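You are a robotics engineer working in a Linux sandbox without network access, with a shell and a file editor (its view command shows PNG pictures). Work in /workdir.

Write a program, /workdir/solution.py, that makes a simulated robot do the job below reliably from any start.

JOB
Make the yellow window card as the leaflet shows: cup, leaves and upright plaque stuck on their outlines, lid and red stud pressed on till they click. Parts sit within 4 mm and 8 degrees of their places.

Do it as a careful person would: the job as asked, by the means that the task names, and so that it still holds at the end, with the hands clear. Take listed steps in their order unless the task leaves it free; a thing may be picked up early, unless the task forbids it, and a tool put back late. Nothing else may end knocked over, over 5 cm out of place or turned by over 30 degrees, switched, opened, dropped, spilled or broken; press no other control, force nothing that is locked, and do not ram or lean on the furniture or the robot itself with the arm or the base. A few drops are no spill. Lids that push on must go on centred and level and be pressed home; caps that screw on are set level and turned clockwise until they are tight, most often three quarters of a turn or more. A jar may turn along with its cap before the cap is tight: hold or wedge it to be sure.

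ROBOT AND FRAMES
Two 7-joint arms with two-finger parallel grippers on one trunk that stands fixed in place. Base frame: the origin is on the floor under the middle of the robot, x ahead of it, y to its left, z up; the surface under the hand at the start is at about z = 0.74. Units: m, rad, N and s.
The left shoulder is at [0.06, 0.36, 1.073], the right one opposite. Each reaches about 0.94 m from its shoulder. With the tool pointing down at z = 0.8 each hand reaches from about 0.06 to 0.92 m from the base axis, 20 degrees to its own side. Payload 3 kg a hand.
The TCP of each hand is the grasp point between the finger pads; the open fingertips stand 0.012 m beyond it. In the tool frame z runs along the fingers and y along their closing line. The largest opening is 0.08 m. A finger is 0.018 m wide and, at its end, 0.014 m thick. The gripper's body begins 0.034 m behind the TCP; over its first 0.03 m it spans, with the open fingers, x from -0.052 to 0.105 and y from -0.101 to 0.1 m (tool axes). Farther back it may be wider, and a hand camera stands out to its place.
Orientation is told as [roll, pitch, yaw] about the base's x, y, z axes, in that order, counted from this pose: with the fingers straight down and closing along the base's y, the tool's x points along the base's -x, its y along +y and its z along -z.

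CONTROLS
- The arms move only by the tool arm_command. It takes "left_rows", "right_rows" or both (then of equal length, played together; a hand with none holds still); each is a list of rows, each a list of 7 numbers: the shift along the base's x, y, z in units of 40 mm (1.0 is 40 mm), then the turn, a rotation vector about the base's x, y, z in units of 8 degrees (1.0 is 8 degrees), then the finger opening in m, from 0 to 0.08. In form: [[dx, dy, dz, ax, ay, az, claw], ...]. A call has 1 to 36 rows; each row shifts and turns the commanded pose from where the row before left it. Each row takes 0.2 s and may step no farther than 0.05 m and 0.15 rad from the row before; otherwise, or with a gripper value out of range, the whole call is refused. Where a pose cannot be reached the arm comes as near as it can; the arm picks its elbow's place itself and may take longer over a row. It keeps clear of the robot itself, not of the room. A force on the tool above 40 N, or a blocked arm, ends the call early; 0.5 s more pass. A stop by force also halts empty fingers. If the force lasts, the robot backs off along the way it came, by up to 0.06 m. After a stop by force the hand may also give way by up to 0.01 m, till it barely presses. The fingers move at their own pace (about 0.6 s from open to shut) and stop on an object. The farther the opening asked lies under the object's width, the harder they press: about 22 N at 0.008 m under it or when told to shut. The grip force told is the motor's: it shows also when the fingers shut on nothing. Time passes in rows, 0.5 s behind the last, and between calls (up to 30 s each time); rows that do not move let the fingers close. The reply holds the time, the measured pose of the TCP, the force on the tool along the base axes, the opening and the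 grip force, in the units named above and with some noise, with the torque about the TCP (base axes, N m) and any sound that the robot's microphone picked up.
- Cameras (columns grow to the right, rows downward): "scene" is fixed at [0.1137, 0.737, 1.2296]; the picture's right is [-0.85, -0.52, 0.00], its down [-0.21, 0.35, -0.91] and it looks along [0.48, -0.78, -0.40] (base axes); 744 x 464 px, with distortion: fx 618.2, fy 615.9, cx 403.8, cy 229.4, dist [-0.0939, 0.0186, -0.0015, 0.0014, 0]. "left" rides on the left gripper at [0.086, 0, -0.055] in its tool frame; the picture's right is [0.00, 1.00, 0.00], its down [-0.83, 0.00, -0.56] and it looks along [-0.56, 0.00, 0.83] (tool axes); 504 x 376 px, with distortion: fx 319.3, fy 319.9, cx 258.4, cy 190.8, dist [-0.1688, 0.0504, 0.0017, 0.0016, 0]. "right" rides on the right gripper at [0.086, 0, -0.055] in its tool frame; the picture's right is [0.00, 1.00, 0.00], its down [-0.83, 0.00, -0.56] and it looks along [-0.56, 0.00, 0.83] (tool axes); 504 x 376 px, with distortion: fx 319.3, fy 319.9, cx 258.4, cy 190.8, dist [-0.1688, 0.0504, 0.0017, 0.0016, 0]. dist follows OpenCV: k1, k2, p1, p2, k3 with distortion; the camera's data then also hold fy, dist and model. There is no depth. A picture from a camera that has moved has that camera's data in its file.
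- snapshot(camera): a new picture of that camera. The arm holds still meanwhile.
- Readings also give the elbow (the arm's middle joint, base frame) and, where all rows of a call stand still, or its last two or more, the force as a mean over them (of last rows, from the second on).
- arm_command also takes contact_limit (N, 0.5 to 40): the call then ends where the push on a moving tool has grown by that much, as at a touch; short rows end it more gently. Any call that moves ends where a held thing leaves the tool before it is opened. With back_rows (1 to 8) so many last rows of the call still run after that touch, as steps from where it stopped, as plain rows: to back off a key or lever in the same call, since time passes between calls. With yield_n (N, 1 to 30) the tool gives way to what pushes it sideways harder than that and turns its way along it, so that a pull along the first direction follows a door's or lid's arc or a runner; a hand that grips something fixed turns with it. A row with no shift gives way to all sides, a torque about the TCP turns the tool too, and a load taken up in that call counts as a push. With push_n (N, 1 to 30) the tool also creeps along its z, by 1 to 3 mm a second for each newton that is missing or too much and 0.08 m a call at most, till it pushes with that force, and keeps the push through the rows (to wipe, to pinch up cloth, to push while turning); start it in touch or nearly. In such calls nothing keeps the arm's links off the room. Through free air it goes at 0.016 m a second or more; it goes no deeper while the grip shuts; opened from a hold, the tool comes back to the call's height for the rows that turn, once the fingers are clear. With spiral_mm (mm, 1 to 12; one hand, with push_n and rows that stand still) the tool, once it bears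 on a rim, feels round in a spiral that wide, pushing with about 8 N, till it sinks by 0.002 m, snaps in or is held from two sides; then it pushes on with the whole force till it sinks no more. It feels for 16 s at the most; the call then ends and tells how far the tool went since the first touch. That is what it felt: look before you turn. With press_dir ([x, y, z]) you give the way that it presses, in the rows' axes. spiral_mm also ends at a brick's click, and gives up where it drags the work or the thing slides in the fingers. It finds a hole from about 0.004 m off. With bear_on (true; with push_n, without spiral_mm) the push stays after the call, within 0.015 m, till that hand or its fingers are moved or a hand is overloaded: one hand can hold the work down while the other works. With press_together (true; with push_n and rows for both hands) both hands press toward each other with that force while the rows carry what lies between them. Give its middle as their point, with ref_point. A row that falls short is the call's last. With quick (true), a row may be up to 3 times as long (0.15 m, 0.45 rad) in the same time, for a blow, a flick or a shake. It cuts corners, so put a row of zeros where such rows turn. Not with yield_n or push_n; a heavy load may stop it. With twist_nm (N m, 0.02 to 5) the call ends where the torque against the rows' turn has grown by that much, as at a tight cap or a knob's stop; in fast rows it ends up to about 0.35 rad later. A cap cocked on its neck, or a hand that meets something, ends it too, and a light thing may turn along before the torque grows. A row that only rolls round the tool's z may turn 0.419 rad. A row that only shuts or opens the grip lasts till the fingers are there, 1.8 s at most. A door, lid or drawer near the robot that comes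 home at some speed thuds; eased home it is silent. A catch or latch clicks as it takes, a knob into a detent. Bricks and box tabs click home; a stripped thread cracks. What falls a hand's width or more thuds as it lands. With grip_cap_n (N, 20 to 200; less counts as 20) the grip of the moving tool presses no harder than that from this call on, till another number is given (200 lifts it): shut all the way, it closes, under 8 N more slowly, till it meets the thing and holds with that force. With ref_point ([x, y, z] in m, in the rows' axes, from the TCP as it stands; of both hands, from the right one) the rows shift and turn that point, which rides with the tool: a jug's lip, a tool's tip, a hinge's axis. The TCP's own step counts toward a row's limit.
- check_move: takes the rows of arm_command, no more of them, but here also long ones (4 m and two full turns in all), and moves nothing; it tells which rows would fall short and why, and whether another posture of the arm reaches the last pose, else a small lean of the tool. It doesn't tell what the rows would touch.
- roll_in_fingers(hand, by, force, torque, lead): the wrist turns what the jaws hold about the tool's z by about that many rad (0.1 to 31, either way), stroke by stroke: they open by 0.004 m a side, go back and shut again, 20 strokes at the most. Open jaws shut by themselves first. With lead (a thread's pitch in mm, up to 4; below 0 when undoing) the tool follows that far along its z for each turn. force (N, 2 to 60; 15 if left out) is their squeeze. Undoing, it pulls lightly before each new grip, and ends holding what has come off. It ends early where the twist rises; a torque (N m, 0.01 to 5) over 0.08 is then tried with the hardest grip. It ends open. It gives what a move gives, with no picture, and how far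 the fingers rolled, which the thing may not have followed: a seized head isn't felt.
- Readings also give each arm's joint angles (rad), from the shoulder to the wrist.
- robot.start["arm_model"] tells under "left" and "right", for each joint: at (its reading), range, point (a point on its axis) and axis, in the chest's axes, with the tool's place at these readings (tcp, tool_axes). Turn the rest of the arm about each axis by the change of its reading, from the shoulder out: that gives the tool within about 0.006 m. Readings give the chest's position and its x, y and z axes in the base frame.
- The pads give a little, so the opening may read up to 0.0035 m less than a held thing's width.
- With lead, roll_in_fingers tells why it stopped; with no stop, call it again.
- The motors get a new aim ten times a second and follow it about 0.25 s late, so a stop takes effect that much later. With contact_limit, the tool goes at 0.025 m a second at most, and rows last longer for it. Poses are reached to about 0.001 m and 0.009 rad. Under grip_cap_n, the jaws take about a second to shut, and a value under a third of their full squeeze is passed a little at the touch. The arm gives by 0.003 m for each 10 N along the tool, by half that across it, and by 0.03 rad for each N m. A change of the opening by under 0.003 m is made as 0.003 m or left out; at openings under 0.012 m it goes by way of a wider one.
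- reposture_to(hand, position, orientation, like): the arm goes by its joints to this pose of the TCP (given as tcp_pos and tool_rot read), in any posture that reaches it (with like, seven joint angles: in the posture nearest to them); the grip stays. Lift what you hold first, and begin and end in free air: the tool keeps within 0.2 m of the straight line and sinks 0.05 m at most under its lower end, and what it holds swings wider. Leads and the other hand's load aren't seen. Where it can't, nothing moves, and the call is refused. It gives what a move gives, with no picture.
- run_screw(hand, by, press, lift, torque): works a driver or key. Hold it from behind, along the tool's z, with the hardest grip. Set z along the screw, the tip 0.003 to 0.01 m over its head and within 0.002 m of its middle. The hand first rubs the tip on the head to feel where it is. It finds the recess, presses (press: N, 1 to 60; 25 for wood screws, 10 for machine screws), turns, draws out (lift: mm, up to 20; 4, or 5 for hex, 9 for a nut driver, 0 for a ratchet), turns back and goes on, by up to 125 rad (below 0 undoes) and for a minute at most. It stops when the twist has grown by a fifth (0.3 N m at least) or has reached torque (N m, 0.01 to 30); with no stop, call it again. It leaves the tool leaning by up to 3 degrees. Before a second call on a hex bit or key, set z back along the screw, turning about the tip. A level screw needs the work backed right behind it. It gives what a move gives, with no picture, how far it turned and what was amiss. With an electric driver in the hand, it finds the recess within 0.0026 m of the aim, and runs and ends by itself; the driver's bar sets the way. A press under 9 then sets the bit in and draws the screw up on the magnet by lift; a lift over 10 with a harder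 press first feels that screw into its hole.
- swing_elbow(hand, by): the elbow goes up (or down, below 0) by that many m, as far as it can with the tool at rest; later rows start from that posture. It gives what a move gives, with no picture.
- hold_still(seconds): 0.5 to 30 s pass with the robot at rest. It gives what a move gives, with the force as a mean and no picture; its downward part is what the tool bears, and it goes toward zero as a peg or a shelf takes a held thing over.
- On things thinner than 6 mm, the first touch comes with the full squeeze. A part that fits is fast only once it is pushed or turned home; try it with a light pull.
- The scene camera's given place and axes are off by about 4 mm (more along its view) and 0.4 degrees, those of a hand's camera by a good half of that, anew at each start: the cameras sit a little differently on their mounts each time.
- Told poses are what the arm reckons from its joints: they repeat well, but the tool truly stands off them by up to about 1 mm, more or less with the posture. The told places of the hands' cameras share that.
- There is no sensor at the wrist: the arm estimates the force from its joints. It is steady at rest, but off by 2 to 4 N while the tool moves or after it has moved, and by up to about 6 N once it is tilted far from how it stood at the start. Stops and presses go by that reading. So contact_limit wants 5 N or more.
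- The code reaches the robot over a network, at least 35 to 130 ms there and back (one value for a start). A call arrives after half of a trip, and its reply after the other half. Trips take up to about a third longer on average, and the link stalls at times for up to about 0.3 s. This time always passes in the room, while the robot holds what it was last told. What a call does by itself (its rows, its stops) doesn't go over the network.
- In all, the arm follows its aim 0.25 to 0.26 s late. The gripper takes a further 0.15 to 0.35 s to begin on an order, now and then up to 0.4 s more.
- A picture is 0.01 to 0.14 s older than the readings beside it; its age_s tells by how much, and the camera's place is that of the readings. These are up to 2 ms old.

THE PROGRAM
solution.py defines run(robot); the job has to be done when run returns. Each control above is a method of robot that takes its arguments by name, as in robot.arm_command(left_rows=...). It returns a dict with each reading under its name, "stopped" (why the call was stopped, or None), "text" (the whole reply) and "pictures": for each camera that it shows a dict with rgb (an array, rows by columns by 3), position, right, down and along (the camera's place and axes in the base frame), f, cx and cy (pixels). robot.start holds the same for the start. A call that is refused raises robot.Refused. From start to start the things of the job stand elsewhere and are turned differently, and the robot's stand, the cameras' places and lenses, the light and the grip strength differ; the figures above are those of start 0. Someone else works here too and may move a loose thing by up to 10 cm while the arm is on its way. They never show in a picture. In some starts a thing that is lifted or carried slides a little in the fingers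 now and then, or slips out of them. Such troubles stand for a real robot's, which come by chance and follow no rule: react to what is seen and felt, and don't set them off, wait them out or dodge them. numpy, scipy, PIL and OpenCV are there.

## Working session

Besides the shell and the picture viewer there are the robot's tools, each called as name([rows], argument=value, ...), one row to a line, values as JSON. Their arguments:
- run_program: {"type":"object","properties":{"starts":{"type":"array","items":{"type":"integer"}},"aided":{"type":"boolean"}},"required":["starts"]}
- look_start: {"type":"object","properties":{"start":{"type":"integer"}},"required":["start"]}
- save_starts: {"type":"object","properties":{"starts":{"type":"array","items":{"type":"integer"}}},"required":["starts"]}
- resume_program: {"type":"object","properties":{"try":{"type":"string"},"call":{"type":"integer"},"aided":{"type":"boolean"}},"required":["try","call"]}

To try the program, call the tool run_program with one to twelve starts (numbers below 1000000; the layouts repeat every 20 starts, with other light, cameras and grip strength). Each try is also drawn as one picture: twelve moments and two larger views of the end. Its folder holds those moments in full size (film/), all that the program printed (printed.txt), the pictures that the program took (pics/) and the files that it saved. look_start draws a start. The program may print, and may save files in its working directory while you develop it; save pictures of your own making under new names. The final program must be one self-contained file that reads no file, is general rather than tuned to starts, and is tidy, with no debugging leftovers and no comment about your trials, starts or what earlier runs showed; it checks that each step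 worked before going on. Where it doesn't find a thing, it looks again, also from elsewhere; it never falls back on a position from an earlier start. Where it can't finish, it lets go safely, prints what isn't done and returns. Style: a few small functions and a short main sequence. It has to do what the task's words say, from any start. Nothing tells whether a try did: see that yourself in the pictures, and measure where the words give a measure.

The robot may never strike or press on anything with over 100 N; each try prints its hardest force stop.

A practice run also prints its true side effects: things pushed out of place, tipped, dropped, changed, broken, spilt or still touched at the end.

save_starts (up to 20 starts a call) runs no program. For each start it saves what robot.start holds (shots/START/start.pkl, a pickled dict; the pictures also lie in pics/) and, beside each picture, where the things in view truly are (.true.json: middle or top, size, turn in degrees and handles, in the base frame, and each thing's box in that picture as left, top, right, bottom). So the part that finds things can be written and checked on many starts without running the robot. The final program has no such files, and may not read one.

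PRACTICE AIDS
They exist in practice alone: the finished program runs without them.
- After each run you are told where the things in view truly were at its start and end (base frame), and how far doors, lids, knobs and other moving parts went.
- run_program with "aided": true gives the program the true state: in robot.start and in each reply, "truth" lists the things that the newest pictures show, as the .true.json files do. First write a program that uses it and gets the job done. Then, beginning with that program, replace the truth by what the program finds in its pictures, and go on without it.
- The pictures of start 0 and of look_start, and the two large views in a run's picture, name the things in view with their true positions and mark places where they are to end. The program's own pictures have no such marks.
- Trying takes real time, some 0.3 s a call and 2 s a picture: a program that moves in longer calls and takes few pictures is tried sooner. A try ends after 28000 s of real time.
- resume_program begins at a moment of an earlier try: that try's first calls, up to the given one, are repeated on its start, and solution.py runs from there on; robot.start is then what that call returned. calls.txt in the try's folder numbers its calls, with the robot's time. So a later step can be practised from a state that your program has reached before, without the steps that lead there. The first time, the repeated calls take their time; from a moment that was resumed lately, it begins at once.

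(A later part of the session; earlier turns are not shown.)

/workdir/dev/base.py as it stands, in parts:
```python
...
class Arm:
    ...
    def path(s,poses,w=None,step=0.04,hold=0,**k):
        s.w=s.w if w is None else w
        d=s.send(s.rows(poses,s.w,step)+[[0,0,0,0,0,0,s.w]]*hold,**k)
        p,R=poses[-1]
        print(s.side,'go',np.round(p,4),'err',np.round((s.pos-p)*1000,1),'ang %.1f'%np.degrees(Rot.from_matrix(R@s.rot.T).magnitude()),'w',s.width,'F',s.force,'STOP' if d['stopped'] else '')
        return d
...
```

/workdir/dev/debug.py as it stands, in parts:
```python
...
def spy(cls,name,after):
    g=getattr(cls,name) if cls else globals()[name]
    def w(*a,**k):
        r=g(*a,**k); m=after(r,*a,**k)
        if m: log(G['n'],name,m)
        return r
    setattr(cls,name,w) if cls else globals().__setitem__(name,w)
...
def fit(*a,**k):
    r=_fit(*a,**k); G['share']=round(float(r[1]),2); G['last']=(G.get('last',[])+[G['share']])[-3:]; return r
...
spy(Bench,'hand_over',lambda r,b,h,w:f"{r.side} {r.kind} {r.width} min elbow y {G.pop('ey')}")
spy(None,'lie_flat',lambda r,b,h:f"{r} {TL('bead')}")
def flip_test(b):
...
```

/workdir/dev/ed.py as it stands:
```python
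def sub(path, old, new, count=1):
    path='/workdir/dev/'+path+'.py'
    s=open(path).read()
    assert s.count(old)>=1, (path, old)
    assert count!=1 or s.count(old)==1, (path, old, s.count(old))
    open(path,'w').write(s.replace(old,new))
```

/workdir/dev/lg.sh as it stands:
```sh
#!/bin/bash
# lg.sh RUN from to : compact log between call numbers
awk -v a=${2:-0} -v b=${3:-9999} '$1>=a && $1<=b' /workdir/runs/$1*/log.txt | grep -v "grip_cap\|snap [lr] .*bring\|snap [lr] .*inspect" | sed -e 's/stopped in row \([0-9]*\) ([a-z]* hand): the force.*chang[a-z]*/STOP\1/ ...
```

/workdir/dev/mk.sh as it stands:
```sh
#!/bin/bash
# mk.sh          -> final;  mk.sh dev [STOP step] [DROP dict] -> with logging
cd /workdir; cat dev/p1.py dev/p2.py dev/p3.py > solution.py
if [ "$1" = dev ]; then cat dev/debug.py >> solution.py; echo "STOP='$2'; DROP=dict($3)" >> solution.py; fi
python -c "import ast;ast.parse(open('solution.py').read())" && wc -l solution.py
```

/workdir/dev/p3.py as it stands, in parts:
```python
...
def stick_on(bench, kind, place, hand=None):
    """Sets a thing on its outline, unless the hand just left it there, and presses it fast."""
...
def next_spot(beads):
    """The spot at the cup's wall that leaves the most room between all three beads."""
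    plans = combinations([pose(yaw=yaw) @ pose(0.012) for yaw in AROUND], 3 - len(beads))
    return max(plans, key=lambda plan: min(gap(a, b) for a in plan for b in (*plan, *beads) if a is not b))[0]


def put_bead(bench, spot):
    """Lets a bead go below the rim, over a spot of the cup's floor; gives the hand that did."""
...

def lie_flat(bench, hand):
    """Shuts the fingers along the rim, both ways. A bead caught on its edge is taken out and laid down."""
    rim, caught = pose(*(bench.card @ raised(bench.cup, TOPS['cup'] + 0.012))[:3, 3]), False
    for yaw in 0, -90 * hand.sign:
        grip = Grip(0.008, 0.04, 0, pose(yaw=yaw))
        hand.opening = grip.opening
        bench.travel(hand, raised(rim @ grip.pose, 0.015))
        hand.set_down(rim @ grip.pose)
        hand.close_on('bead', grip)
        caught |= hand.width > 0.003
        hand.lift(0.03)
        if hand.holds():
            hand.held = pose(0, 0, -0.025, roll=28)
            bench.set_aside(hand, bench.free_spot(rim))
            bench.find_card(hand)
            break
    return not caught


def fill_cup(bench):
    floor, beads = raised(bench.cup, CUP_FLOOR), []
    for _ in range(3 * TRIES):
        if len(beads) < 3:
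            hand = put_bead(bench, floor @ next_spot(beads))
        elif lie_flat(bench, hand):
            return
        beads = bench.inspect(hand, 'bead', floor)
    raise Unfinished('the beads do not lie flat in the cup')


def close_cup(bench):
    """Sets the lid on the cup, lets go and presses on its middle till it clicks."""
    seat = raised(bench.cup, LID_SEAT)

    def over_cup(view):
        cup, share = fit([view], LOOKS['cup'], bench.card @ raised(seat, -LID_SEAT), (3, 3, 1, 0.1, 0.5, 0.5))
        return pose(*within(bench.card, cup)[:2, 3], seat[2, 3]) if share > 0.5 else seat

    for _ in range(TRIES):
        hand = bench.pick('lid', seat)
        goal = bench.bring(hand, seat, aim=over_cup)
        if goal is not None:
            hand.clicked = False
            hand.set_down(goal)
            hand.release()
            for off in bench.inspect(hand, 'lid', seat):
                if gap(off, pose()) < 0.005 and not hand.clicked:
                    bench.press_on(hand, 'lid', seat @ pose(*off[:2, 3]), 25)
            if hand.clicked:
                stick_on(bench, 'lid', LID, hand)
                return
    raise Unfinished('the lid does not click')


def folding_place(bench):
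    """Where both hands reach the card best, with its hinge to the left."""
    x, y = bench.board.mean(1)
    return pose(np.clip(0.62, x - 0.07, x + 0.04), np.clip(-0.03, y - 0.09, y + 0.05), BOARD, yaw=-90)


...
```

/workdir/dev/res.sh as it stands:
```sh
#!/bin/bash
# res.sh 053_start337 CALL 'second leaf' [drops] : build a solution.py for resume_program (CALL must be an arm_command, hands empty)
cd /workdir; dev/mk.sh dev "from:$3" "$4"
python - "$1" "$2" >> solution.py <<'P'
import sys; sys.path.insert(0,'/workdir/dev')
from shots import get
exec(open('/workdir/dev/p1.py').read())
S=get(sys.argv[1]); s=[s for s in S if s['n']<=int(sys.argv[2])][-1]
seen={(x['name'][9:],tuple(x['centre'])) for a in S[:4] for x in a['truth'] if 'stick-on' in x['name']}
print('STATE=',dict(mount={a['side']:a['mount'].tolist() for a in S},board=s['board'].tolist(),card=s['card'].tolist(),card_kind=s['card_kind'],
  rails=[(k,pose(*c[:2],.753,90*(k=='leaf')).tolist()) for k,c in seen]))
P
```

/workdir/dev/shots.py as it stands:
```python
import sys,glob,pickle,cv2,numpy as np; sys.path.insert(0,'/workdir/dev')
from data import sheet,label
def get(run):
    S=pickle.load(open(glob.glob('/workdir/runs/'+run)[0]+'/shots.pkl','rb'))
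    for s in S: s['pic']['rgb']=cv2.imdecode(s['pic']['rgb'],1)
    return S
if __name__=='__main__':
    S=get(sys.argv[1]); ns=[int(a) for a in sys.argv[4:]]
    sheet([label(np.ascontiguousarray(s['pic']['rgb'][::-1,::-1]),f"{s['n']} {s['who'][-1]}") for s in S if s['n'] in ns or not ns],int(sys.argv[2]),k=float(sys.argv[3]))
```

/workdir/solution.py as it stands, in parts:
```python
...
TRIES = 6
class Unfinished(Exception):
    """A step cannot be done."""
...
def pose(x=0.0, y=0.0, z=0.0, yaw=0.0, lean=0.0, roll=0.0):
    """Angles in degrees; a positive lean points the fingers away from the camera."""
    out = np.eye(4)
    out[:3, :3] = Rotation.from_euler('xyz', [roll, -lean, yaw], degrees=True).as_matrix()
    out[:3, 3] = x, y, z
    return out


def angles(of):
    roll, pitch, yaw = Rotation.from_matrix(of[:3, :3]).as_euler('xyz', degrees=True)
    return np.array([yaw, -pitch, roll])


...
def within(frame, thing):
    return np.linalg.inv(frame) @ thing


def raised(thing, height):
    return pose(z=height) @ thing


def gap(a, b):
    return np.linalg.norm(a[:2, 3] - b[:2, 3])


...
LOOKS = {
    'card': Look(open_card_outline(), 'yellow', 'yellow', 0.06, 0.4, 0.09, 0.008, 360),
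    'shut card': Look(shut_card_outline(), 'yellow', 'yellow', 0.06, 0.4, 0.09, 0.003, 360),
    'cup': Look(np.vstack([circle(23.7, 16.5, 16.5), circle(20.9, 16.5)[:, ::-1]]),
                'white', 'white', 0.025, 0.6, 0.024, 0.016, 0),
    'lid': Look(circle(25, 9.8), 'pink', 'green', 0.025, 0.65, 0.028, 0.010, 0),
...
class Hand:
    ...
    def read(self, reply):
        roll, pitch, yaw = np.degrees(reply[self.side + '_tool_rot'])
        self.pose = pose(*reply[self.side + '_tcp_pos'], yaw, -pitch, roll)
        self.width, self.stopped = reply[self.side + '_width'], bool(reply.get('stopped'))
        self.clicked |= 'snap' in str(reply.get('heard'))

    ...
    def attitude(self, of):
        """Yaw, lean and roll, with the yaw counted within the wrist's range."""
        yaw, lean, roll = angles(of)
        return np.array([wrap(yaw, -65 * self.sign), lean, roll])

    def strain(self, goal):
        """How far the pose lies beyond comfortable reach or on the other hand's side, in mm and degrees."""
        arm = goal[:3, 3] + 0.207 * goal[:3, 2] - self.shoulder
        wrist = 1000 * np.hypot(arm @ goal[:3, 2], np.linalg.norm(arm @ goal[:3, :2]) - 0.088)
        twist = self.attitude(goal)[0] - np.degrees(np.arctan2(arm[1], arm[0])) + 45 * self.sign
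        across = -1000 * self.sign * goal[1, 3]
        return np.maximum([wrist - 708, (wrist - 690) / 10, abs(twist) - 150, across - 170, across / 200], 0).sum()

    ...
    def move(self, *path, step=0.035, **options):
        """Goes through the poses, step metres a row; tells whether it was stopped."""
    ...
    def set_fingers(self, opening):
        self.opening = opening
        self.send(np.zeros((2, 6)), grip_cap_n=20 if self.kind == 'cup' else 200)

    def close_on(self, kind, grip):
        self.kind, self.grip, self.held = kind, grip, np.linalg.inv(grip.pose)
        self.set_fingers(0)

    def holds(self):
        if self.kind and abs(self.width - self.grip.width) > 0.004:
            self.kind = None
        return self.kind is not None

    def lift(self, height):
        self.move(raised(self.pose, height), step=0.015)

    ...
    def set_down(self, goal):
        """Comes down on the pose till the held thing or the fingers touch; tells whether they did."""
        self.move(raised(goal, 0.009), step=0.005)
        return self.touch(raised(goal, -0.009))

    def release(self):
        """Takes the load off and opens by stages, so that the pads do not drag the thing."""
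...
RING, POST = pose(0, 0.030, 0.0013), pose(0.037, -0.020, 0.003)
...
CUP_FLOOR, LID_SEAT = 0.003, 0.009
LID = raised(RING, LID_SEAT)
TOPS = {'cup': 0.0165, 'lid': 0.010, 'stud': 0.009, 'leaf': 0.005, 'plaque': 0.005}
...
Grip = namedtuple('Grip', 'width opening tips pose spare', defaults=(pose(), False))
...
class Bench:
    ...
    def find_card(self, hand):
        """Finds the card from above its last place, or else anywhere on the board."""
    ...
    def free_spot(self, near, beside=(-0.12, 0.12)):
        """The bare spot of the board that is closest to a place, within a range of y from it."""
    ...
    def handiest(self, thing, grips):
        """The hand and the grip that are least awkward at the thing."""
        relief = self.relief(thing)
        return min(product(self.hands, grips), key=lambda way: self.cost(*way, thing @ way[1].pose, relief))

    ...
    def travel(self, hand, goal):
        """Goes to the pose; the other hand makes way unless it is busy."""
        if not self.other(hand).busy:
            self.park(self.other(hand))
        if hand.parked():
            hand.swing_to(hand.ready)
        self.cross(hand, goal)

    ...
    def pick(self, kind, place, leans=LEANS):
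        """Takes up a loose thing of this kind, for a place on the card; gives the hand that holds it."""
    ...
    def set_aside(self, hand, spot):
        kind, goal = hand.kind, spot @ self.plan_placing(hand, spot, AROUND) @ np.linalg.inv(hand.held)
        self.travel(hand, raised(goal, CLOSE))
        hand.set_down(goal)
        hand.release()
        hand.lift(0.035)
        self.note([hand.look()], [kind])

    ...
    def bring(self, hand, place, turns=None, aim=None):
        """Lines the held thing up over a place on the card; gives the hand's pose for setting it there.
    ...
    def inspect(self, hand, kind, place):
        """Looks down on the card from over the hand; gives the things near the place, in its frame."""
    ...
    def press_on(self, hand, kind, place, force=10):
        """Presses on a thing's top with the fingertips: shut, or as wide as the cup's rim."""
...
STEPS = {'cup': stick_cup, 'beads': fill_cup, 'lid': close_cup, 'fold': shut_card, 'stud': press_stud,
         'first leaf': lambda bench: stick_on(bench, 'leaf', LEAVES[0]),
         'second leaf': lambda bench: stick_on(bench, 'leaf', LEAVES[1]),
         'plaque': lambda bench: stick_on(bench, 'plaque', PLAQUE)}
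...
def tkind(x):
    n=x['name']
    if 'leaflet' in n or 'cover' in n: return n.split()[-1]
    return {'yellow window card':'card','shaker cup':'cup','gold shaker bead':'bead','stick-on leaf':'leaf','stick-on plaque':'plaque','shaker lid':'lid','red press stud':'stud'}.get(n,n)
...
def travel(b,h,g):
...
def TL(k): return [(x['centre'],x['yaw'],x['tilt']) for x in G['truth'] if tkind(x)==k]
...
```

View /tmp/a.png

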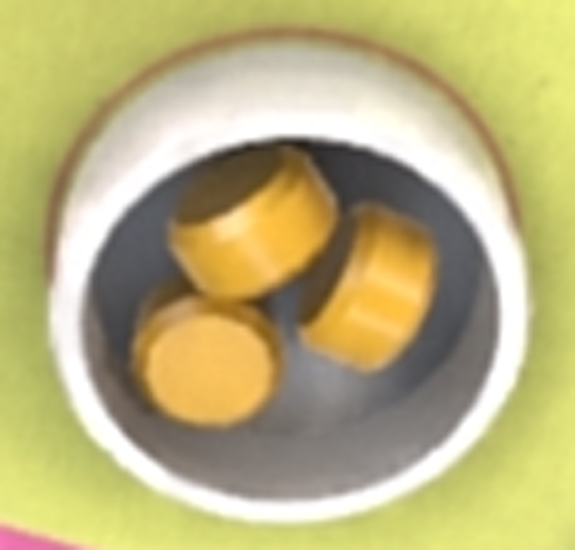

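```bash
cd /workdir; cat > dev/t_hook.py <<'E'
SL=35
def fill(bench):
    floor=raised(bench.cup, CUP_FLOOR); hand=min(bench.hands,key=lambda h:h.strain(bench.card@RING)); bench.find_card(hand)
    def rep(t):
        c=[x for x in G['truth'] if tkind(x)=='cup'][0]
        L=[x for x in G['truth'] if tkind(x)=='bead' and np.linalg.norm(np.subtract(x['centre'],c['centre']))<.03]
        print(t,c['centre'][:2],[(*np.round(np.subtract(x['centre'],c['centre'])*1000).astype(int).tolist(),x['tilt'],int(x['yaw'])) for x in L],'z',round(hand.pose[2,3],4),G['reply'][hand.side+'_wrist_force'])
        return c,L
    for i in range(4):
        bench.inspect(hand,'bead',floor); c,L=rep('start')
        L=[x for x in L if x['tilt']>20]
        if not L: break
        x=L[0]; b=pose(*x['centre'][:2],.770,x['yaw']+90+TW)
        b=min(b,b@pose(yaw=180),key=lambda b:gap(b@pose(.005),pose(*c['centre'])))
        edge=b@pose(.0045)
        grips=[Grip(0,0,0,pose(lean=-SL)@pose(-.0035,0,.012)),Grip(0,0,0,pose(yaw=180,lean=SL)@pose(.0035,0,.012))]
        hand,g=bench.handiest(edge,grips); hand.opening=0.0
        goal=edge@g.pose; bench.travel(hand,raised(goal,.015)); print(hand.side,hand.attitude(goal).round(),round(goal[2,3],4))
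        hand.set_down(goal); rep('touch')
        for k in range(3):
            hand.move(pose(*0.004*b[:2,0],-.0012)@hand.pose,step=.002); rep('drag')
        hand.lift(.03)
    raise Unfinished('flat')
STEPS['beads']=fill
E
dev/res.sh 068_start385 86 beads; cat dev/t_hook.py >> solution.py; echo "TW=0" >> solution.py
```

```text
1333 solution.py
```

resume_program(try="068_start385", call=85, aided=true)

```text
start 385: the program ran to its end; ended at 176 s after 28 calls; force stops 0; side effects: none; picture: runs/077_start385/film.png
truly, at the start (base frame, m): yellow window card middle [0.713, 0.065, 0.754], turned -107.0 degrees; shaker cup middle [0.559, 0.142, 0.758], turned 95.0 degrees; gold shaker bead middle [0.676, 0.322, 0.754], turned -46.0 degrees; gold shaker bead middle [0.604, 0.231, 0.754], turned -7.0 degrees; gold shaker bead middle [0.727, 0.431, 0.754], turned 29.0 degrees; stick-on leaf middle [0.78, -0.135, 0.761], turned -90.0 degrees; stick-on leaf middle [0.78, -0.205, 0.761], turned -90.0 degrees; stick-on plaque middle [0.7, -0.17, 0.761], turned -90.0 degrees; shaker lid middle [0.755, 0.281, 0.757], turned -90.0 degrees; red press stud middle [0.785, -0.287, 0.755], turned 100.0 degrees; yellow window card cover middle [0.734, 0.163, 0.76], turned to 11.0 degrees (shut 180.0, open 0.0); pink project board middle [0.69, 0.065, 0.749], turned -90.0 degrees
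truly, at the end (base frame, m): yellow window card middle [0.714, 0.065, 0.754], turned -107.0 degrees; shaker cup middle [0.742, 0.057, 0.76], turned 98.0 degrees; gold shaker bead middle [0.734, 0.051, 0.763], turned -56.0 degrees; gold shaker bead middle [0.742, 0.062, 0.762], turned -22.0 degrees; gold shaker bead middle [0.727, 0.431, 0.754], turned 29.0 degrees; stick-on leaf middle [0.78, -0.135, 0.761], turned -90.0 degrees; stick-on leaf middle [0.78, -0.205, 0.761], turned -90.0 degrees; stick-on plaque middle [0.7, -0.17, 0.761], turned -90.0 degrees; shaker lid middle [0.755, 0.281, 0.757], turned -90.0 degrees; red press stud middle [0.785, -0.287, 0.755], turned 100.0 degrees
truly, parts that move: yellow window card cover turns from 180 (shut) to 0 (open) degrees: 11 at the start, 11 to 11 on the way, 11 at the end
start [0.742, 0.057] [(-8, -6, 3, 90, -56), (0, 5, 2, 90, -22)] z 0.8507 [-0.6, 0.5, -1.1]
Not done: beads, lid, fold, stud, first leaf, second leaf, plaque (the left hand cannot get where it has to go).
```

```bash
cd /workdir; python - <<'E'
s=open('dev/t_hook.py').read()
s=s.replace("""        b=min(b,b@pose(yaw=180),key=lambda b:gap(b@pose(.005),pose(*c['centre'])))
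""","""        b=min(b,b@pose(yaw=180),key=lambda b:b[0,0])
""").replace("x=L[0]","x=L[-1-i%len(L)]")
open('dev/t_hook.py','w').write(s)
E
dev/res.sh 068_start385 86 beads; cat dev/t_hook.py >> solution.py; echo "TW=0" >> solution.py
```

```text
1333 solution.py
```

resume_program(try="068_start385", call=85, aided=true)

```text
start 385: the program ran to its end; ended at 226 s after 59 calls; force stops 0; side effects: none; picture: runs/078_start385/film.png
truly, at the start (base frame, m): yellow window card middle [0.713, 0.065, 0.754], turned -107.0 degrees; shaker cup middle [0.559, 0.142, 0.758], turned 95.0 degrees; gold shaker bead middle [0.676, 0.322, 0.754], turned -46.0 degrees; gold shaker bead middle [0.604, 0.231, 0.754], turned -7.0 degrees; gold shaker bead middle [0.727, 0.431, 0.754], turned 29.0 degrees; stick-on leaf middle [0.78, -0.135, 0.761], turned -90.0 degrees; stick-on leaf middle [0.78, -0.205, 0.761], turned -90.0 degrees; stick-on plaque middle [0.7, -0.17, 0.761], turned -90.0 degrees; shaker lid middle [0.755, 0.281, 0.757], turned -90.0 degrees; red press stud middle [0.785, -0.287, 0.755], turned 100.0 degrees; yellow window card cover middle [0.734, 0.163, 0.76], turned to 11.0 degrees (shut 180.0, open 0.0); pink project board middle [0.69, 0.065, 0.749], turned -90.0 degrees
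truly, at the end (base frame, m): yellow window card middle [0.699, 0.039, 0.754], turned -107.0 degrees; shaker cup middle [0.728, 0.03, 0.76], turned 98.0 degrees; gold shaker bead middle [0.718, 0.019, 0.762], turned -42.0 degrees; gold shaker bead middle [0.726, 0.036, 0.763], turned -23.0 degrees; gold shaker bead middle [0.727, 0.431, 0.754], turned 29.0 degrees; stick-on leaf middle [0.78, -0.135, 0.761], turned -90.0 degrees; stick-on leaf middle [0.78, -0.205, 0.761], turned -90.0 degrees; stick-on plaque middle [0.7, -0.17, 0.761], turned -90.0 degrees; shaker lid middle [0.755, 0.281, 0.757], turned -90.0 degrees; red press stud middle [0.785, -0.287, 0.755], turned 100.0 degrees
truly, parts that move: yellow window card cover turns from 180 (shut) to 0 (open) degrees: 11 at the start, 11 to 11 on the way, 11 at the end
start [0.742, 0.057] [(-8, -6, 3, 90, -56), (0, 5, 2, 90, -22)] z 0.8498 [0.3, 1.2, -0.2]
left [68. 35.  0.] 0.7818
touch [0.742, 0.057] [(-9, -11, 3, 90, -46), (0, 5, 3, 90, -22)] z 0.7806 [0.3, 0.3, -0.9]
drag [0.742, 0.055] [(-10, -11, 3, 90, -46), (-1, 6, 3, 90, -22)] z 0.7798 [-0.1, 1.1, -0.4]
drag [0.741, 0.052] [(-10, -12, 3, 90, -42), (-1, 5, 3, 90, -22)] z 0.7792 [0.4, 2.8, 2.2]
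drag [0.739, 0.049] [(-9, -12, 3, 90, -42), (0, 5, 3, 90, -22)] z 0.7793 [0.5, 3.2, 2.7]
start [0.739, 0.048] [(-10, -11, 2, 90, -42), (-1, 6, 2, 90, -22)] z 0.8495 [-0.1, -0.3, -1.3]
left [48. 35.  0.] 0.7818
touch [0.739, 0.048] [(-10, -11, 3, 90, -42), (-1, 6, 3, 90, -22)] z 0.7819 [1.7, 0.2, 1.1]
drag [0.739, 0.049] [(-10, -12, 3, 90, -42), (-1, 5, 3, 90, -22)] z 0.7807 [1.7, -0.6, -0.2]
drag [0.739, 0.049] [(-10, -12, 3, 90, -42), (-1, 5, 3, 90, -22)] z 0.7796 [1.0, 0.9, -2.3]
drag [0.739, 0.049] [(-10, -12, 3, 90, -42), (-1, 5, 3, 90, -22)] z 0.7782 [-0.2, -1.2, 0.5]
start [0.739, 0.049] [(-10, -12, 3, 90, -42), (-1, 5, 3, 90, -22)] z 0.8496 [0.9, 2.1, -1.3]
left [68. 35.  0.] 0.7818
touch [0.739, 0.05] [(-10, -11, 3, 90, -42), (-1, 6, 3, 90, -22)] z 0.7796 [0.8, 0.6, -0.8]
drag [0.738, 0.047] [(-9, -12, 3, 90, -41), (-1, 5, 3, 90, -23)] z 0.779 [2.5, 1.5, 1.9]
drag [0.737, 0.044] [(-10, -11, 3, 90, -41), (-1, 6, 3, 90, -23)] z 0.779 [1.3, 2.1, 4.0]
drag [0.736, 0.04] [(-10, -12, 3, 90, -41), (-1, 6, 3, 90, -23)] z 0.7791 [2.1, 2.9, 6.7]
start [0.735, 0.039] [(-10, -11, 2, 90, -41), (-1, 6, 2, 90, -23)] z 0.8506 [0.9, 0.9, -1.1]
left [49. 35. -0.] 0.7818
touch [0.735, 0.039] [(-10, -11, 3, 90, -41), (-1, 6, 3, 90, -23)] z 0.7824 [1.7, 0.3, 0.6]
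drag [0.733, 0.036] [(-10, -11, 3, 90, -41), (-1, 6, 3, 90, -23)] z 0.7824 [1.6, 0.2, 1.9]
drag [0.731, 0.033] [(-10, -11, 3, 90, -41), (-1, 6, 3, 90, -23)] z 0.7823 [0.7, 1.3, 6.3]
drag [0.728, 0.031] [(-9, -12, 3, 90, -42), (-1, 5, 3, 90, -23)] z 0.7822 [2.9, 2.4, 5.9]
Not done: beads, lid, fold, stud, first leaf, second leaf, plaque (flat).
```

```bash
cd /workdir; cat > dev/t_pinch.py <<'E'
def fill(bench):
    floor=raised(bench.cup, CUP_FLOOR); hand=min(bench.hands,key=lambda h:h.strain(bench.card@RING)); bench.find_card(hand)
    def rep(t):
        c=[x for x in G['truth'] if tkind(x)=='cup'][0]
        L=[x for x in G['truth'] if tkind(x)=='bead' and np.linalg.norm(np.subtract(x['centre'],c['centre']))<.06]
        print(t,c['centre'][:2],[(*np.round(np.subtract(x['centre'],c['centre'])*1000).astype(int).tolist(),x['tilt'],int(x['yaw'])) for x in L],'z',round(hand.pose[2,3],4),'w',hand.width)
        return c,L
    for i in range(5):
        bench.inspect(hand,'bead',floor); c,L=rep('start')
        L=[x for x in L if x['tilt']>20]
        if not L: break
        x=L[0]; b=pose(*x['centre'][:2],.7798,x['yaw']+TW)
        hand,g=bench.handiest(b,[Grip(.008,.04,0,pose(yaw=y)) for y in (0,180)]); hand.opening=0.04
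        goal=b@g.pose; mid=within(goal,pose(*c['centre']))[1,3]; goal=goal@pose(0,mid)
        bench.travel(hand,raised(goal,.015))
        hand.set_down(goal); rep('touch')
        hand.close_on('bead',g); rep('shut')
        hand.lift(.03); rep('lift')
        if hand.holds():
            hand.held = pose(0, 0, -0.025, roll=28)
            bench.set_aside(hand, bench.free_spot(goal)); print(TL('bead'))
            bench.find_card(hand)
    raise Unfinished('flat')
STEPS['beads']=fill
E
grep -n "" runs/076_start385/calls.txt | sed -n '135,141p'; cat runs/076_start385/calls.txt | head -3; ls -d runs/063_start34[45]; dev/res.sh 068_start385 86 beads; cat dev/t_pinch.py >> solution.py; echo "TW=0" >> solution.py
```

```text
135:135 209.6 s arm_command
136:136 211.1 s arm_command
137:137 212.5 s arm_command
138:138 213.9 s arm_command
139:139 218.2 s arm_command
140:140 220.2 s reposture_to
141:141 221.6 s arm_command
1 2.5 s arm_command
2 4.3 s reposture_to
3 5.7 s arm_command
runs/063_start344
runs/063_start345
1333 solution.py
```

resume_program(try="076_start385", call=137, aided=true)

```text
start 385: the program ran to its end; ended at 322 s after 64 calls; force stops 0; side effects: none; picture: runs/079_start385/film.png
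truly, at the start (base frame, m): yellow window card middle [0.713, 0.065, 0.754], turned -107.0 degrees; shaker cup middle [0.559, 0.142, 0.758], turned 95.0 degrees; gold shaker bead middle [0.676, 0.322, 0.754], turned -46.0 degrees; gold shaker bead middle [0.604, 0.231, 0.754], turned -7.0 degrees; gold shaker bead middle [0.727, 0.431, 0.754], turned 29.0 degrees; stick-on leaf middle [0.78, -0.135, 0.761], turned -90.0 degrees; stick-on leaf middle [0.78, -0.205, 0.761], turned -90.0 degrees; stick-on plaque middle [0.7, -0.17, 0.761], turned -90.0 degrees; shaker lid middle [0.755, 0.281, 0.757], turned -90.0 degrees; red press stud middle [0.785, -0.287, 0.755], turned 100.0 degrees; yellow window card cover middle [0.734, 0.163, 0.76], turned to 11.0 degrees (shut 180.0, open 0.0); pink project board middle [0.69, 0.065, 0.749], turned -90.0 degrees
truly, at the end (base frame, m): yellow window card middle [0.753, 0.108, 0.754], turned -104.0 degrees; shaker cup middle [0.783, 0.101, 0.76], turned 101.0 degrees; gold shaker bead middle [0.795, 0.102, 0.759], turned -64.0 degrees; gold shaker bead middle [0.78, 0.096, 0.759], turned -107.0 degrees; gold shaker bead middle [0.784, 0.113, 0.759], turned -2.0 degrees; stick-on leaf middle [0.78, -0.135, 0.761], turned -90.0 degrees; stick-on leaf middle [0.78, -0.205, 0.761], turned -90.0 degrees; stick-on plaque middle [0.7, -0.17, 0.761], turned -90.0 degrees; shaker lid middle [0.755, 0.281, 0.757], turned -90.0 degrees; red press stud middle [0.785, -0.287, 0.755], turned 100.0 degrees
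truly, parts that move: yellow window card cover turns from 180 (shut) to 0 (open) degrees: 11 at the start, 11 to 11 on the way, 11 at the end
start [0.752, 0.053] [(-11, -5, -1, 0, -50), (-6, 10, 2, 90, -19), (10, -7, -1, 0, 62)] z 0.8501 w 0.0799
touch [0.752, 0.053] [(-10, -5, 0, 0, -50), (-5, 10, 3, 90, -19), (11, -7, 0, 0, 62)] z 0.7797 w 0.04
shut [0.776, 0.101] [(12, 0, -1, 0, -67), (-2, -6, -1, 180, -109), (2, 12, -1, 0, -5)] z 0.7797 w 0.0
lift [0.776, 0.101] [(12, 0, -1, 0, -67), (-2, -6, -1, 180, -109), (2, 12, -1, 0, -5)] z 0.8097 w 0.0
start [0.776, 0.101] [(12, 0, -1, 0, -67), (-2, -6, -1, 180, -109), (2, 12, -1, 0, -5)] z 0.9494 w 0.0
touch [0.776, 0.101] [(13, 0, 0, 0, -67), (-2, -6, 0, 180, -109), (2, 12, 0, 0, -5)] z 0.7795 w 0.04
shut [0.789, 0.097] [(11, 1, 0, 0, -64), (-3, -5, 0, 180, -107), (0, 13, 0, 0, -2)] z 0.7795 w 0.0
lift [0.789, 0.097] [(11, 1, -1, 0, -64), (-3, -5, -1, 180, -107), (0, 13, -1, 0, -2)] z 0.809 w 0.0
start [0.789, 0.097] [(11, 1, -1, 0, -64), (-3, -5, -1, 180, -107), (0, 13, -1, 0, -2)] z 0.9504 w 0.0
touch [0.789, 0.097] [(12, 1, 0, 0, -64), (-3, -5, 0, 180, -107), (1, 13, 0, 0, -2)] z 0.7797 w 0.04
shut [0.792, 0.097] [(11, 1, 0, 0, -64), (-4, -5, 0, 180, -107), (0, 13, 0, 0, -2)] z 0.7797 w 0.0
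lift [0.792, 0.097] [(11, 1, -1, 0, -64), (-4, -5, -1, 180, -107), (0, 13, -1, 0, -2)] z 0.8091 w 0.0
start [0.792, 0.097] [(11, 1, -1, 0, -64), (-4, -5, -1, 180, -107), (0, 13, -1, 0, -2)] z 0.85 w 0.0
touch [0.792, 0.097] [(11, 1, 0, 0, -64), (-4, -5, 0, 180, -107), (0, 12, 0, 0, -2)] z 0.7797 w 0.04
shut [0.784, 0.1] [(12, 1, 0, 0, -64), (-3, -5, 0, 180, -107), (1, 13, 0, 0, -2)] z 0.7797 w 0.0
lift [0.784, 0.1] [(12, 1, -1, 0, -64), (-3, -5, -1, 180, -107), (1, 13, -1, 0, -2)] z 0.809 w 0.0
start [0.784, 0.1] [(12, 1, -1, 0, -64), (-3, -5, -1, 180, -107), (1, 13, -1, 0, -2)] z 0.8504 w 0.0
touch [0.785, 0.1] [(12, 1, 0, 0, -64), (-3, -6, 0, 180, -107), (1, 12, 0, 0, -2)] z 0.7797 w 0.04
shut [0.783, 0.101] [(12, 1, 0, 0, -64), (-3, -5, 0, 180, -107), (1, 12, 0, 0, -2)] z 0.7798 w 0.0
lift [0.783, 0.101] [(12, 1, -1, 0, -64), (-3, -5, -1, 180, -107), (1, 12, -1, 0, -2)] z 0.8095 w 0.0
Not done: beads, lid, fold, stud, first leaf, second leaf, plaque (flat).
```

```bash
cd /workdir; python - <<'E'
import sys; sys.path.insert(0,'dev')
from ed import sub
s=open('dev/p3.py').read()
a=s.index('def lie_flat'); b=s.index('def close_cup')
s=s[:a]+'''def fill_cup(bench):
    floor, beads = raised(bench.cup, CUP_FLOOR), []
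    for _ in range(3 * TRIES):
        beads = bench.inspect(put_bead(bench, floor @ next_spot(beads)), 'bead', floor)
        if len(beads) == 3:
            return
    raise Unfinished('the beads are not all in the cup')


def comb_beads(bench):
    """Shuts the fingers along the cup's rim from four sides, which topples a bead that stands on its edge."""
    for yaw in 0, 90, 45, 135:
        rim = bench.card @ raised(bench.cup, TOPS['cup'] + 0.012)
        hand, grip = bench.handiest(rim, [Grip(0, 0.04, 0, pose(yaw=yaw + half)) for half in (0, 180)])
        hand.opening = grip.opening
        bench.travel(hand, raised(rim @ grip.pose, 0.015))
        hand.set_down(rim @ grip.pose)
        hand.set_fingers(0)
        hand.release()
        bench.inspect(hand, 'bead', raised(bench.cup, CUP_FLOOR))


'''+s[b:]
open('dev/p3.py','w').write(s)
d=open('dev/debug.py').read()
d=d.replace("spy(None,'lie_flat',lambda r,b,h:f\"{r} {TL('bead')}\")","spy(None,'comb_beads',lambda r,b:f\"{TL('bead')}\")")
open('dev/debug.py','w').write(d)
E
cat > dev/t_comb.py <<'E'
def rep(r,b,hand,k,p):
    c=[x for x in G['truth'] if tkind(x)=='cup'][0]
    L=[x for x in G['truth'] if tkind(x)=='bead' and np.linalg.norm(np.subtract(x['centre'],c['centre']))<.06]
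    print(c['centre'][:2],[(*np.round(np.subtract(x['centre'],c['centre'])*1000).astype(int).tolist(),x['tilt'],int(x['yaw'])) for x in L],round(angles(hand.pose)[0]),G.get('shut'))
    if len(L)>=3 and all(x['tilt']%180<12 or x['tilt']>168 for x in L): raise Unfinished('flat')
spy(Bench,'inspect',rep)
spy(Hand,'set_fingers',lambda r,h,o: o==0 and G.__setitem__('shut',(round(h.pose[2,3],4),h.width)))
def fill(bench):
    floor=raised(bench.cup, CUP_FLOOR); hand=min(bench.hands,key=lambda h:h.strain(bench.card@RING)); bench.find_card(hand); beads=bench.inspect(hand,'bead',floor)
    while len(beads)<3: beads = bench.inspect(put_bead(bench, floor @ next_spot(beads)), 'bead', floor)
    for i in range(3): comb_beads(bench)
    raise Unfinished('not flat')
STEPS['beads']=fill
E
dev/lg.sh 063_start344 132 146 150 | tail -8;  dev/lg.sh 063_start345 178 192 190 | tail -8; dev/res.sh 063_start344 142 beads; cat dev/t_comb.py >> solution.py; sed -n '139,144p' runs/063_start344/calls.txt;  sed -n '185,190p' runs/063_start345/calls.txt
```

```text
133 check_hold True bead [0.42, 0.6, 0.23] [0 -0.4 -16.4][0 0.6 0] Terr[-1.2 -0.7 -0.6] yaw-65.0 tilt1
133 track_card True 0.71 [646.2 -67.3 750.4][-158.8 0.1 0] Terr[-0.8 -0.3 0.4] yaw-159.0
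135     r c6 z 0.7792 w 0.0144 F [0.7, 2.0, 0.5] STOP9 
142 track_card True 0.91 [646.5 -67.1 750.3][-158.8 0.3 0.1] Terr[-0.5 -0.1 0.3] yaw-159.0
142 inspect bead 0.5 [-8.0 -2.0 0][0 0 0]Terr[0.4 -0.6 0] yaw-19.0 [8.0 -3.0 0][0 0 0]Terr[3.2 2.5 0.1] yaw70.0 [-2.0 -14.0 0][0 0 0]Terr[1.5 1.4 -2.9
142 === step lid
143 repost right [0.361, 0.616, 0.08, 1.78, 063, 0.761, 0.456] [0.2912, -0.266, 1.2838] None
146   snap l close_cup/pick
178     l c6 z 0.7797 w 0 F [0.9, 0.3, -0.4] STOP11 
185 track_card False 0.04 [713.2 65.2 750.7][-106.7 0.1 -0.1] Terr[-2.8 80.2 0.7] yaw-112.0
187 find_card [714.7 -14.6 750.1][-112.4 0.1 0] Terr[-1.3 0.4 0.1] yaw-112.0
188 inspect bead 0 [-1.0 4.0 0][0 0 0]Terr[-2.2 0.5 -0.1] yaw17.0 [9.0 -6.0 0][0 0 0]Terr[-0.3 0 -0.1] yaw-11.0 [12.0 11.0 0][0 0 0]Terr[-0.7 -1.2 -3.1] yaw19.0 tilt90
188 === step lid
190   snap l close_cup/pick
192   snap l pick/grasp
1325 solution.py
139 199.0 s arm_command
140 200.3 s arm_command
141 201.5 s arm_command
142 201.5 s snapshot
143 203.1 s swing_elbow
144 206.6 s arm_command
185 241.4 s snapshot
186 244.8 s arm_command
187 244.9 s snapshot
188 245.0 s snapshot
189 249.0 s arm_command
190 249.0 s snapshot
```

resume_program(try="063_start344", call=141, aided=true)

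```text
start 344: the program ran to its end; ended at 258 s after 35 calls; force stops 0; side effects: none; picture: runs/080_start344/film.png
truly, at the start (base frame, m): yellow window card middle [0.627, -0.004, 0.754], turned -179.0 degrees; shaker cup middle [0.796, 0.257, 0.758], turned -56.0 degrees; gold shaker bead middle [0.504, 0.15, 0.754], turned -20.0 degrees; gold shaker bead middle [0.531, -0.086, 0.754], turned -65.0 degrees; gold shaker bead middle [0.524, 0.014, 0.754], turned 69.0 degrees; stick-on leaf middle [0.73, -0.235, 0.761], turned -90.0 degrees; stick-on leaf middle [0.73, -0.305, 0.761], turned -90.0 degrees; stick-on plaque middle [0.65, -0.27, 0.761], turned -90.0 degrees; shaker lid middle [0.724, 0.356, 0.755], turned 121.0 degrees; red press stud middle [0.707, -0.387, 0.755], turned -74.0 degrees; pink project board middle [0.64, -0.035, 0.749], turned -90.0 degrees; yellow window card cover middle [0.726, 0.007, 0.76], turned to 11.0 degrees (shut 180.0, open 0.0)
truly, at the end (base frame, m): yellow window card middle [0.631, -0.078, 0.754], turned -150.0 degrees; shaker cup middle [0.647, -0.104, 0.759], turned -46.0 degrees; gold shaker bead middle [0.659, -0.103, 0.759], turned -79.0 degrees; gold shaker bead middle [0.645, -0.095, 0.759], turned -88.0 degrees; gold shaker bead middle [0.637, -0.112, 0.759], turned 81.0 degrees; stick-on leaf middle [0.73, -0.235, 0.761], turned -90.0 degrees; stick-on leaf middle [0.73, -0.305, 0.761], turned -90.0 degrees; stick-on plaque middle [0.65, -0.27, 0.761], turned -90.0 degrees; shaker lid middle [0.724, 0.356, 0.755], turned 121.0 degrees; red press stud middle [0.707, -0.387, 0.755], turned -74.0 degrees
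truly, parts that move: yellow window card cover turns from 180 (shut) to 0 (open) degrees: 11 at the start, 10.9 to 11 on the way, 10.9 at the end
[0.659, -0.095] [(5, 5, 0, 0, -19), (-6, 12, 3, 90, -124), (-13, -3, 0, 0, 70)] 0 None
[0.647, -0.104] [(12, 1, 0, 0, -79), (-2, 9, 0, 0, -88), (-10, -8, 0, 0, 81)] 21 (np.float64(0.7789), 0.0)
Not done: beads, lid, fold, stud, first leaf, second leaf, plaque (flat).
```

```bash
cd /workdir; dev/res.sh 063_start345 188 beads; cat dev/t_comb.py >> solution.py
```

```text
1325 solution.py
```

resume_program(try="063_start345", call=186, aided=true)

```text
start 345: the program ran to its end; ended at 332 s after 55 calls; force stops 0; side effects: none; picture: runs/081_start345/film.png
truly, at the start (base frame, m): yellow window card middle [0.713, 0.065, 0.754], turned -107.0 degrees; shaker cup middle [0.559, 0.142, 0.758], turned 95.0 degrees; gold shaker bead middle [0.676, 0.322, 0.754], turned -46.0 degrees; gold shaker bead middle [0.604, 0.231, 0.754], turned -7.0 degrees; gold shaker bead middle [0.727, 0.431, 0.754], turned 29.0 degrees; stick-on leaf middle [0.78, -0.135, 0.761], turned -90.0 degrees; stick-on leaf middle [0.78, -0.205, 0.761], turned -90.0 degrees; stick-on plaque middle [0.7, -0.17, 0.761], turned -90.0 degrees; shaker lid middle [0.755, 0.281, 0.757], turned -90.0 degrees; red press stud middle [0.785, -0.287, 0.755], turned 100.0 degrees; yellow window card cover middle [0.734, 0.163, 0.76], turned to 11.0 degrees (shut 180.0, open 0.0); pink project board middle [0.69, 0.065, 0.749], turned -90.0 degrees
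truly, at the end (base frame, m): yellow window card middle [0.701, -0.064, 0.754], turned -132.0 degrees; shaker cup middle [0.723, -0.084, 0.76], turned 75.0 degrees; gold shaker bead middle [0.727, -0.096, 0.759], turned -134.0 degrees; gold shaker bead middle [0.712, -0.091, 0.759], turned -57.0 degrees; gold shaker bead middle [0.726, -0.08, 0.759], turned -6.0 degrees; stick-on leaf middle [0.78, -0.135, 0.761], turned -90.0 degrees; stick-on leaf middle [0.78, -0.205, 0.761], turned -90.0 degrees; stick-on plaque middle [0.7, -0.17, 0.761], turned -90.0 degrees; shaker lid middle [0.755, 0.281, 0.757], turned -90.0 degrees; red press stud middle [0.785, -0.287, 0.755], turned 100.0 degrees
truly, parts that move: yellow window card cover turns from 180 (shut) to 0 (open) degrees: 11 at the start, 10.8 to 11 on the way, 10.8 at the end
[0.744, -0.026] [(4, -14, 2, 90, 19), (-11, -6, -1, 0, -11), (4, -1, -1, 0, 17)] 0 None
[0.751, -0.033] [(2, -14, 2, 90, 10), (-10, -4, -1, 0, -15), (7, 1, -1, 0, 15)] 0 (np.float64(0.78), 0.0)
[0.723, -0.084] [(4, -12, -1, 0, -134), (-11, -7, -1, 0, -57), (3, 4, -1, 0, -6)] 0 (np.float64(0.7796), 0.0)
Not done: beads, lid, fold, stud, first leaf, second leaf, plaque (flat).
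```

```bash
cd /workdir; python - <<'E'
import sys; sys.path.insert(0,'dev')
from ed import sub
s=open('dev/p3.py').read()
a=s.index('def fill_cup'); b=s.index('def folding_place')
s=s[:a]+'''def fill_cup(bench, beads=()):
    floor = raised(bench.cup, CUP_FLOOR)
    for _ in range(3 * TRIES):
        if len(beads) >= 3:
            return
        beads = bench.inspect(put_bead(bench, floor @ next_spot(beads)), 'bead', floor)
    raise Unfinished('the beads are not all in the cup')


def level_beads(bench):
    """Shuts the fingers along the cup's rim from four sides, which topples a bead that stands on its edge."""
    for yaw in 0, 90, 45, 135:
        rim = bench.card @ raised(bench.cup, TOPS['cup'] + 0.012)
        hand, grip = bench.handiest(rim, [Grip(0, 0.04, 0, pose(yaw=yaw + half)) for half in (0, 180)])
        hand.opening = grip.opening
        bench.travel(hand, raised(rim @ grip.pose, 0.015))
        hand.set_down(rim @ grip.pose)
        hand.set_fingers(0)
        hand.release()
        beads = bench.inspect(hand, 'bead', raised(bench.cup, CUP_FLOOR))
    fill_cup(bench, beads)


def close_cup(bench):
    """Sets the lid on the cup, lets go and presses on its middle till it clicks."""
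    seat = raised(bench.cup, LID_SEAT)

    def over_cup(view):
        cup, share = fit([view], LOOKS['cup'], bench.card @ bench.cup, (3, 3, 1, 0.1, 0.5, 0.5))
        return pose(*within(bench.card, cup)[:2, 3], seat[2, 3]) if share > 0.5 else seat

    for attempt in range(TRIES):
        hand = bench.pick('lid', seat)
        goal = bench.bring(hand, seat, aim=over_cup)
        if goal is None:
            continue
        hand.clicked = False
        hand.set_down(goal)
        hand.release()
        for off in bench.inspect(hand, 'lid', seat):
            if gap(off, pose()) < 0.005 and not hand.clicked:
                bench.press_on(hand, 'lid', seat @ pose(*off[:2, 3]), 25)
        if hand.clicked:
            stick_on(bench, 'lid', LID, hand)
            return
        if attempt % 2:
            bench.set_aside(bench.pick('lid', seat), bench.free_spot(bench.card @ seat))
            level_beads(bench)
    raise Unfinished('the lid does not click')


'''+s[b:]
s=s.replace("for attempt in range(TRIES):\n        hand = bench.pick('lid', seat)","for attempt in range(TRIES + 1):\n        hand = bench.pick('lid', seat)")
open('dev/p3.py','w').write(s)
d=open('dev/debug.py').read().replace("'comb_beads'","'level_beads'")
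open('dev/debug.py','w').write(d)
E
cat > dev/t_bead.py <<'E'
def fill(bench):
    hand=min(bench.hands,key=lambda h:h.strain(bench.card@RING)); bench.find_card(hand); fill_cup(bench,bench.inspect(hand,'bead',raised(bench.cup, CUP_FLOOR)))
STEPS['beads']=fill
E
for f in runs/05[23]*/log.txt runs/06[78]*/log.txt; do awk '/=== step lid/{f=1} /=== step fold/{f=0} f&&/grasp True.* lid/{n++} END{printf "%d ",n}' $f; done; echo; dev/res.sh 068_start385 86 beads; cat dev/t_bead.py >> solution.py
```

```text
1 2 1 1 1 1 1 1 1 1 1 1 1 2 1 0 1 1 1 1 1 1 1 1 1 1 1 1 1 1 1 1 1 1 1 1 1 1 6 1 
1330 solution.py
```

resume_program(try="068_start385", call=85, aided=true)

```text
start 385: the program ran to its end; ended at 767 s after 395 calls; force stops 0; side effects: none; picture: runs/082_start385/film.png
truly, at the start (base frame, m): yellow window card middle [0.713, 0.065, 0.754], turned -107.0 degrees; shaker cup middle [0.559, 0.142, 0.758], turned 95.0 degrees; gold shaker bead middle [0.676, 0.322, 0.754], turned -46.0 degrees; gold shaker bead middle [0.604, 0.231, 0.754], turned -7.0 degrees; gold shaker bead middle [0.727, 0.431, 0.754], turned 29.0 degrees; stick-on leaf middle [0.78, -0.135, 0.761], turned -90.0 degrees; stick-on leaf middle [0.78, -0.205, 0.761], turned -90.0 degrees; stick-on plaque middle [0.7, -0.17, 0.761], turned -90.0 degrees; shaker lid middle [0.755, 0.281, 0.757], turned -90.0 degrees; red press stud middle [0.785, -0.287, 0.755], turned 100.0 degrees; yellow window card cover middle [0.734, 0.163, 0.76], turned to 11.0 degrees (shut 180.0, open 0.0); pink project board middle [0.69, 0.065, 0.749], turned -90.0 degrees
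truly, at the end (base frame, m): yellow window card middle [0.624, -0.032, 0.754], turned -89.0 degrees; shaker cup middle [0.655, -0.03, 0.759], turned 116.0 degrees; gold shaker bead middle [0.645, -0.024, 0.759], turned 15.0 degrees; gold shaker bead middle [0.666, -0.031, 0.759], turned -4.0 degrees; gold shaker bead middle [0.651, -0.039, 0.759], turned 58.0 degrees; stick-on leaf middle [0.592, -0.045, 0.756], turned 127.0 degrees; stick-on leaf middle [0.598, -0.015, 0.756], turned -123.0 degrees; stick-on plaque middle [0.562, -0.033, 0.756], turned -89.0 degrees; shaker lid middle [0.655, -0.031, 0.766], turned -91.0 degrees; red press stud middle [0.605, -0.069, 0.758], turned -165.0 degrees
truly, parts that move: yellow window card cover turns from 180 (shut) to 0 (open) degrees: 11 at the start, 11 to 180.1 on the way, 179.7 at the end
The card is made.
```

```bash
cd /workdir; dev/lg.sh 082_start385 | grep "level_beads\|set_aside\|inspect lid\|snap$\|find_card\|=== " | cut -c1-190 | head -20; dev/mk.sh dev
```

```text
0 === step beads
18   snap l fill/find_card
18 find_card [713.0 65.1 751.0][-106.8 0.1 0.2] Terr[-1.0 0.1 1.0] yaw-107.0
41 === step lid
61 inspect lid 1.0 [-0.4 1.3 0][0 0 -0.1]Terr[0.5 0.4 0] yaw-87.0 tilt3
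103 inspect lid 0.97 [-0.4 1.4 0][0 0 -0.1]Terr[0.6 -0.1 -0.1] yaw-83.0 tilt3
142   snap l close_cup/set_aside
142 set_aside [700.0 -57.8 750.0][0 0 0]
174 find_card [731.7 78.4 751.1][-82.0 0.1 0.2] Terr[-0.3 0.4 1.1] yaw-82.0
187 find_card [740.2 71.9 751.1][-82.4 0.1 0.2] Terr[-0.8 -0.1 1.1] yaw-83.0
188 level_beads [([0.76, 0.082, 0.759], 21.0, 180), ([0.782, 0.077, 0.759], 2.0, 180), ([0.768, 0.068, 0.759], 64.0, 0)]
208 inspect lid 0.9 [0.2 0.5 0][0 -0.1 -0.1]Terr[-0.3 -0.1 0.7] yaw-85.0
211     l c6 z 0.7831 w 0 F [0.7, 0.3, 1.1] STOP11 snap
215 inspect lid 1.0 [0.2 0.5 0][0 0 -0.1]Terr[0.3 -0.4 1.1] yaw-85.0
222 inspect lid 1.0 [0.2 0.5 0][0 0 -0.1]Terr[0.3 0.2 1.1] yaw-84.0
222 === step fold
243   snap r ready_stud/set_aside
243 set_aside [620.0 -185.0 750.0][0 0 0]
262 inspect lid 0.88 [-0.1 0.6 0.2][0 0 0.1]Terr[-0.3 0.4 0.6] yaw-92.0
269 inspect lid 1.0 [0 0.7 0.1][0 0 0]Terr[-0.7 0.2 1.0] yaw-92.0
1330 solution.py
```

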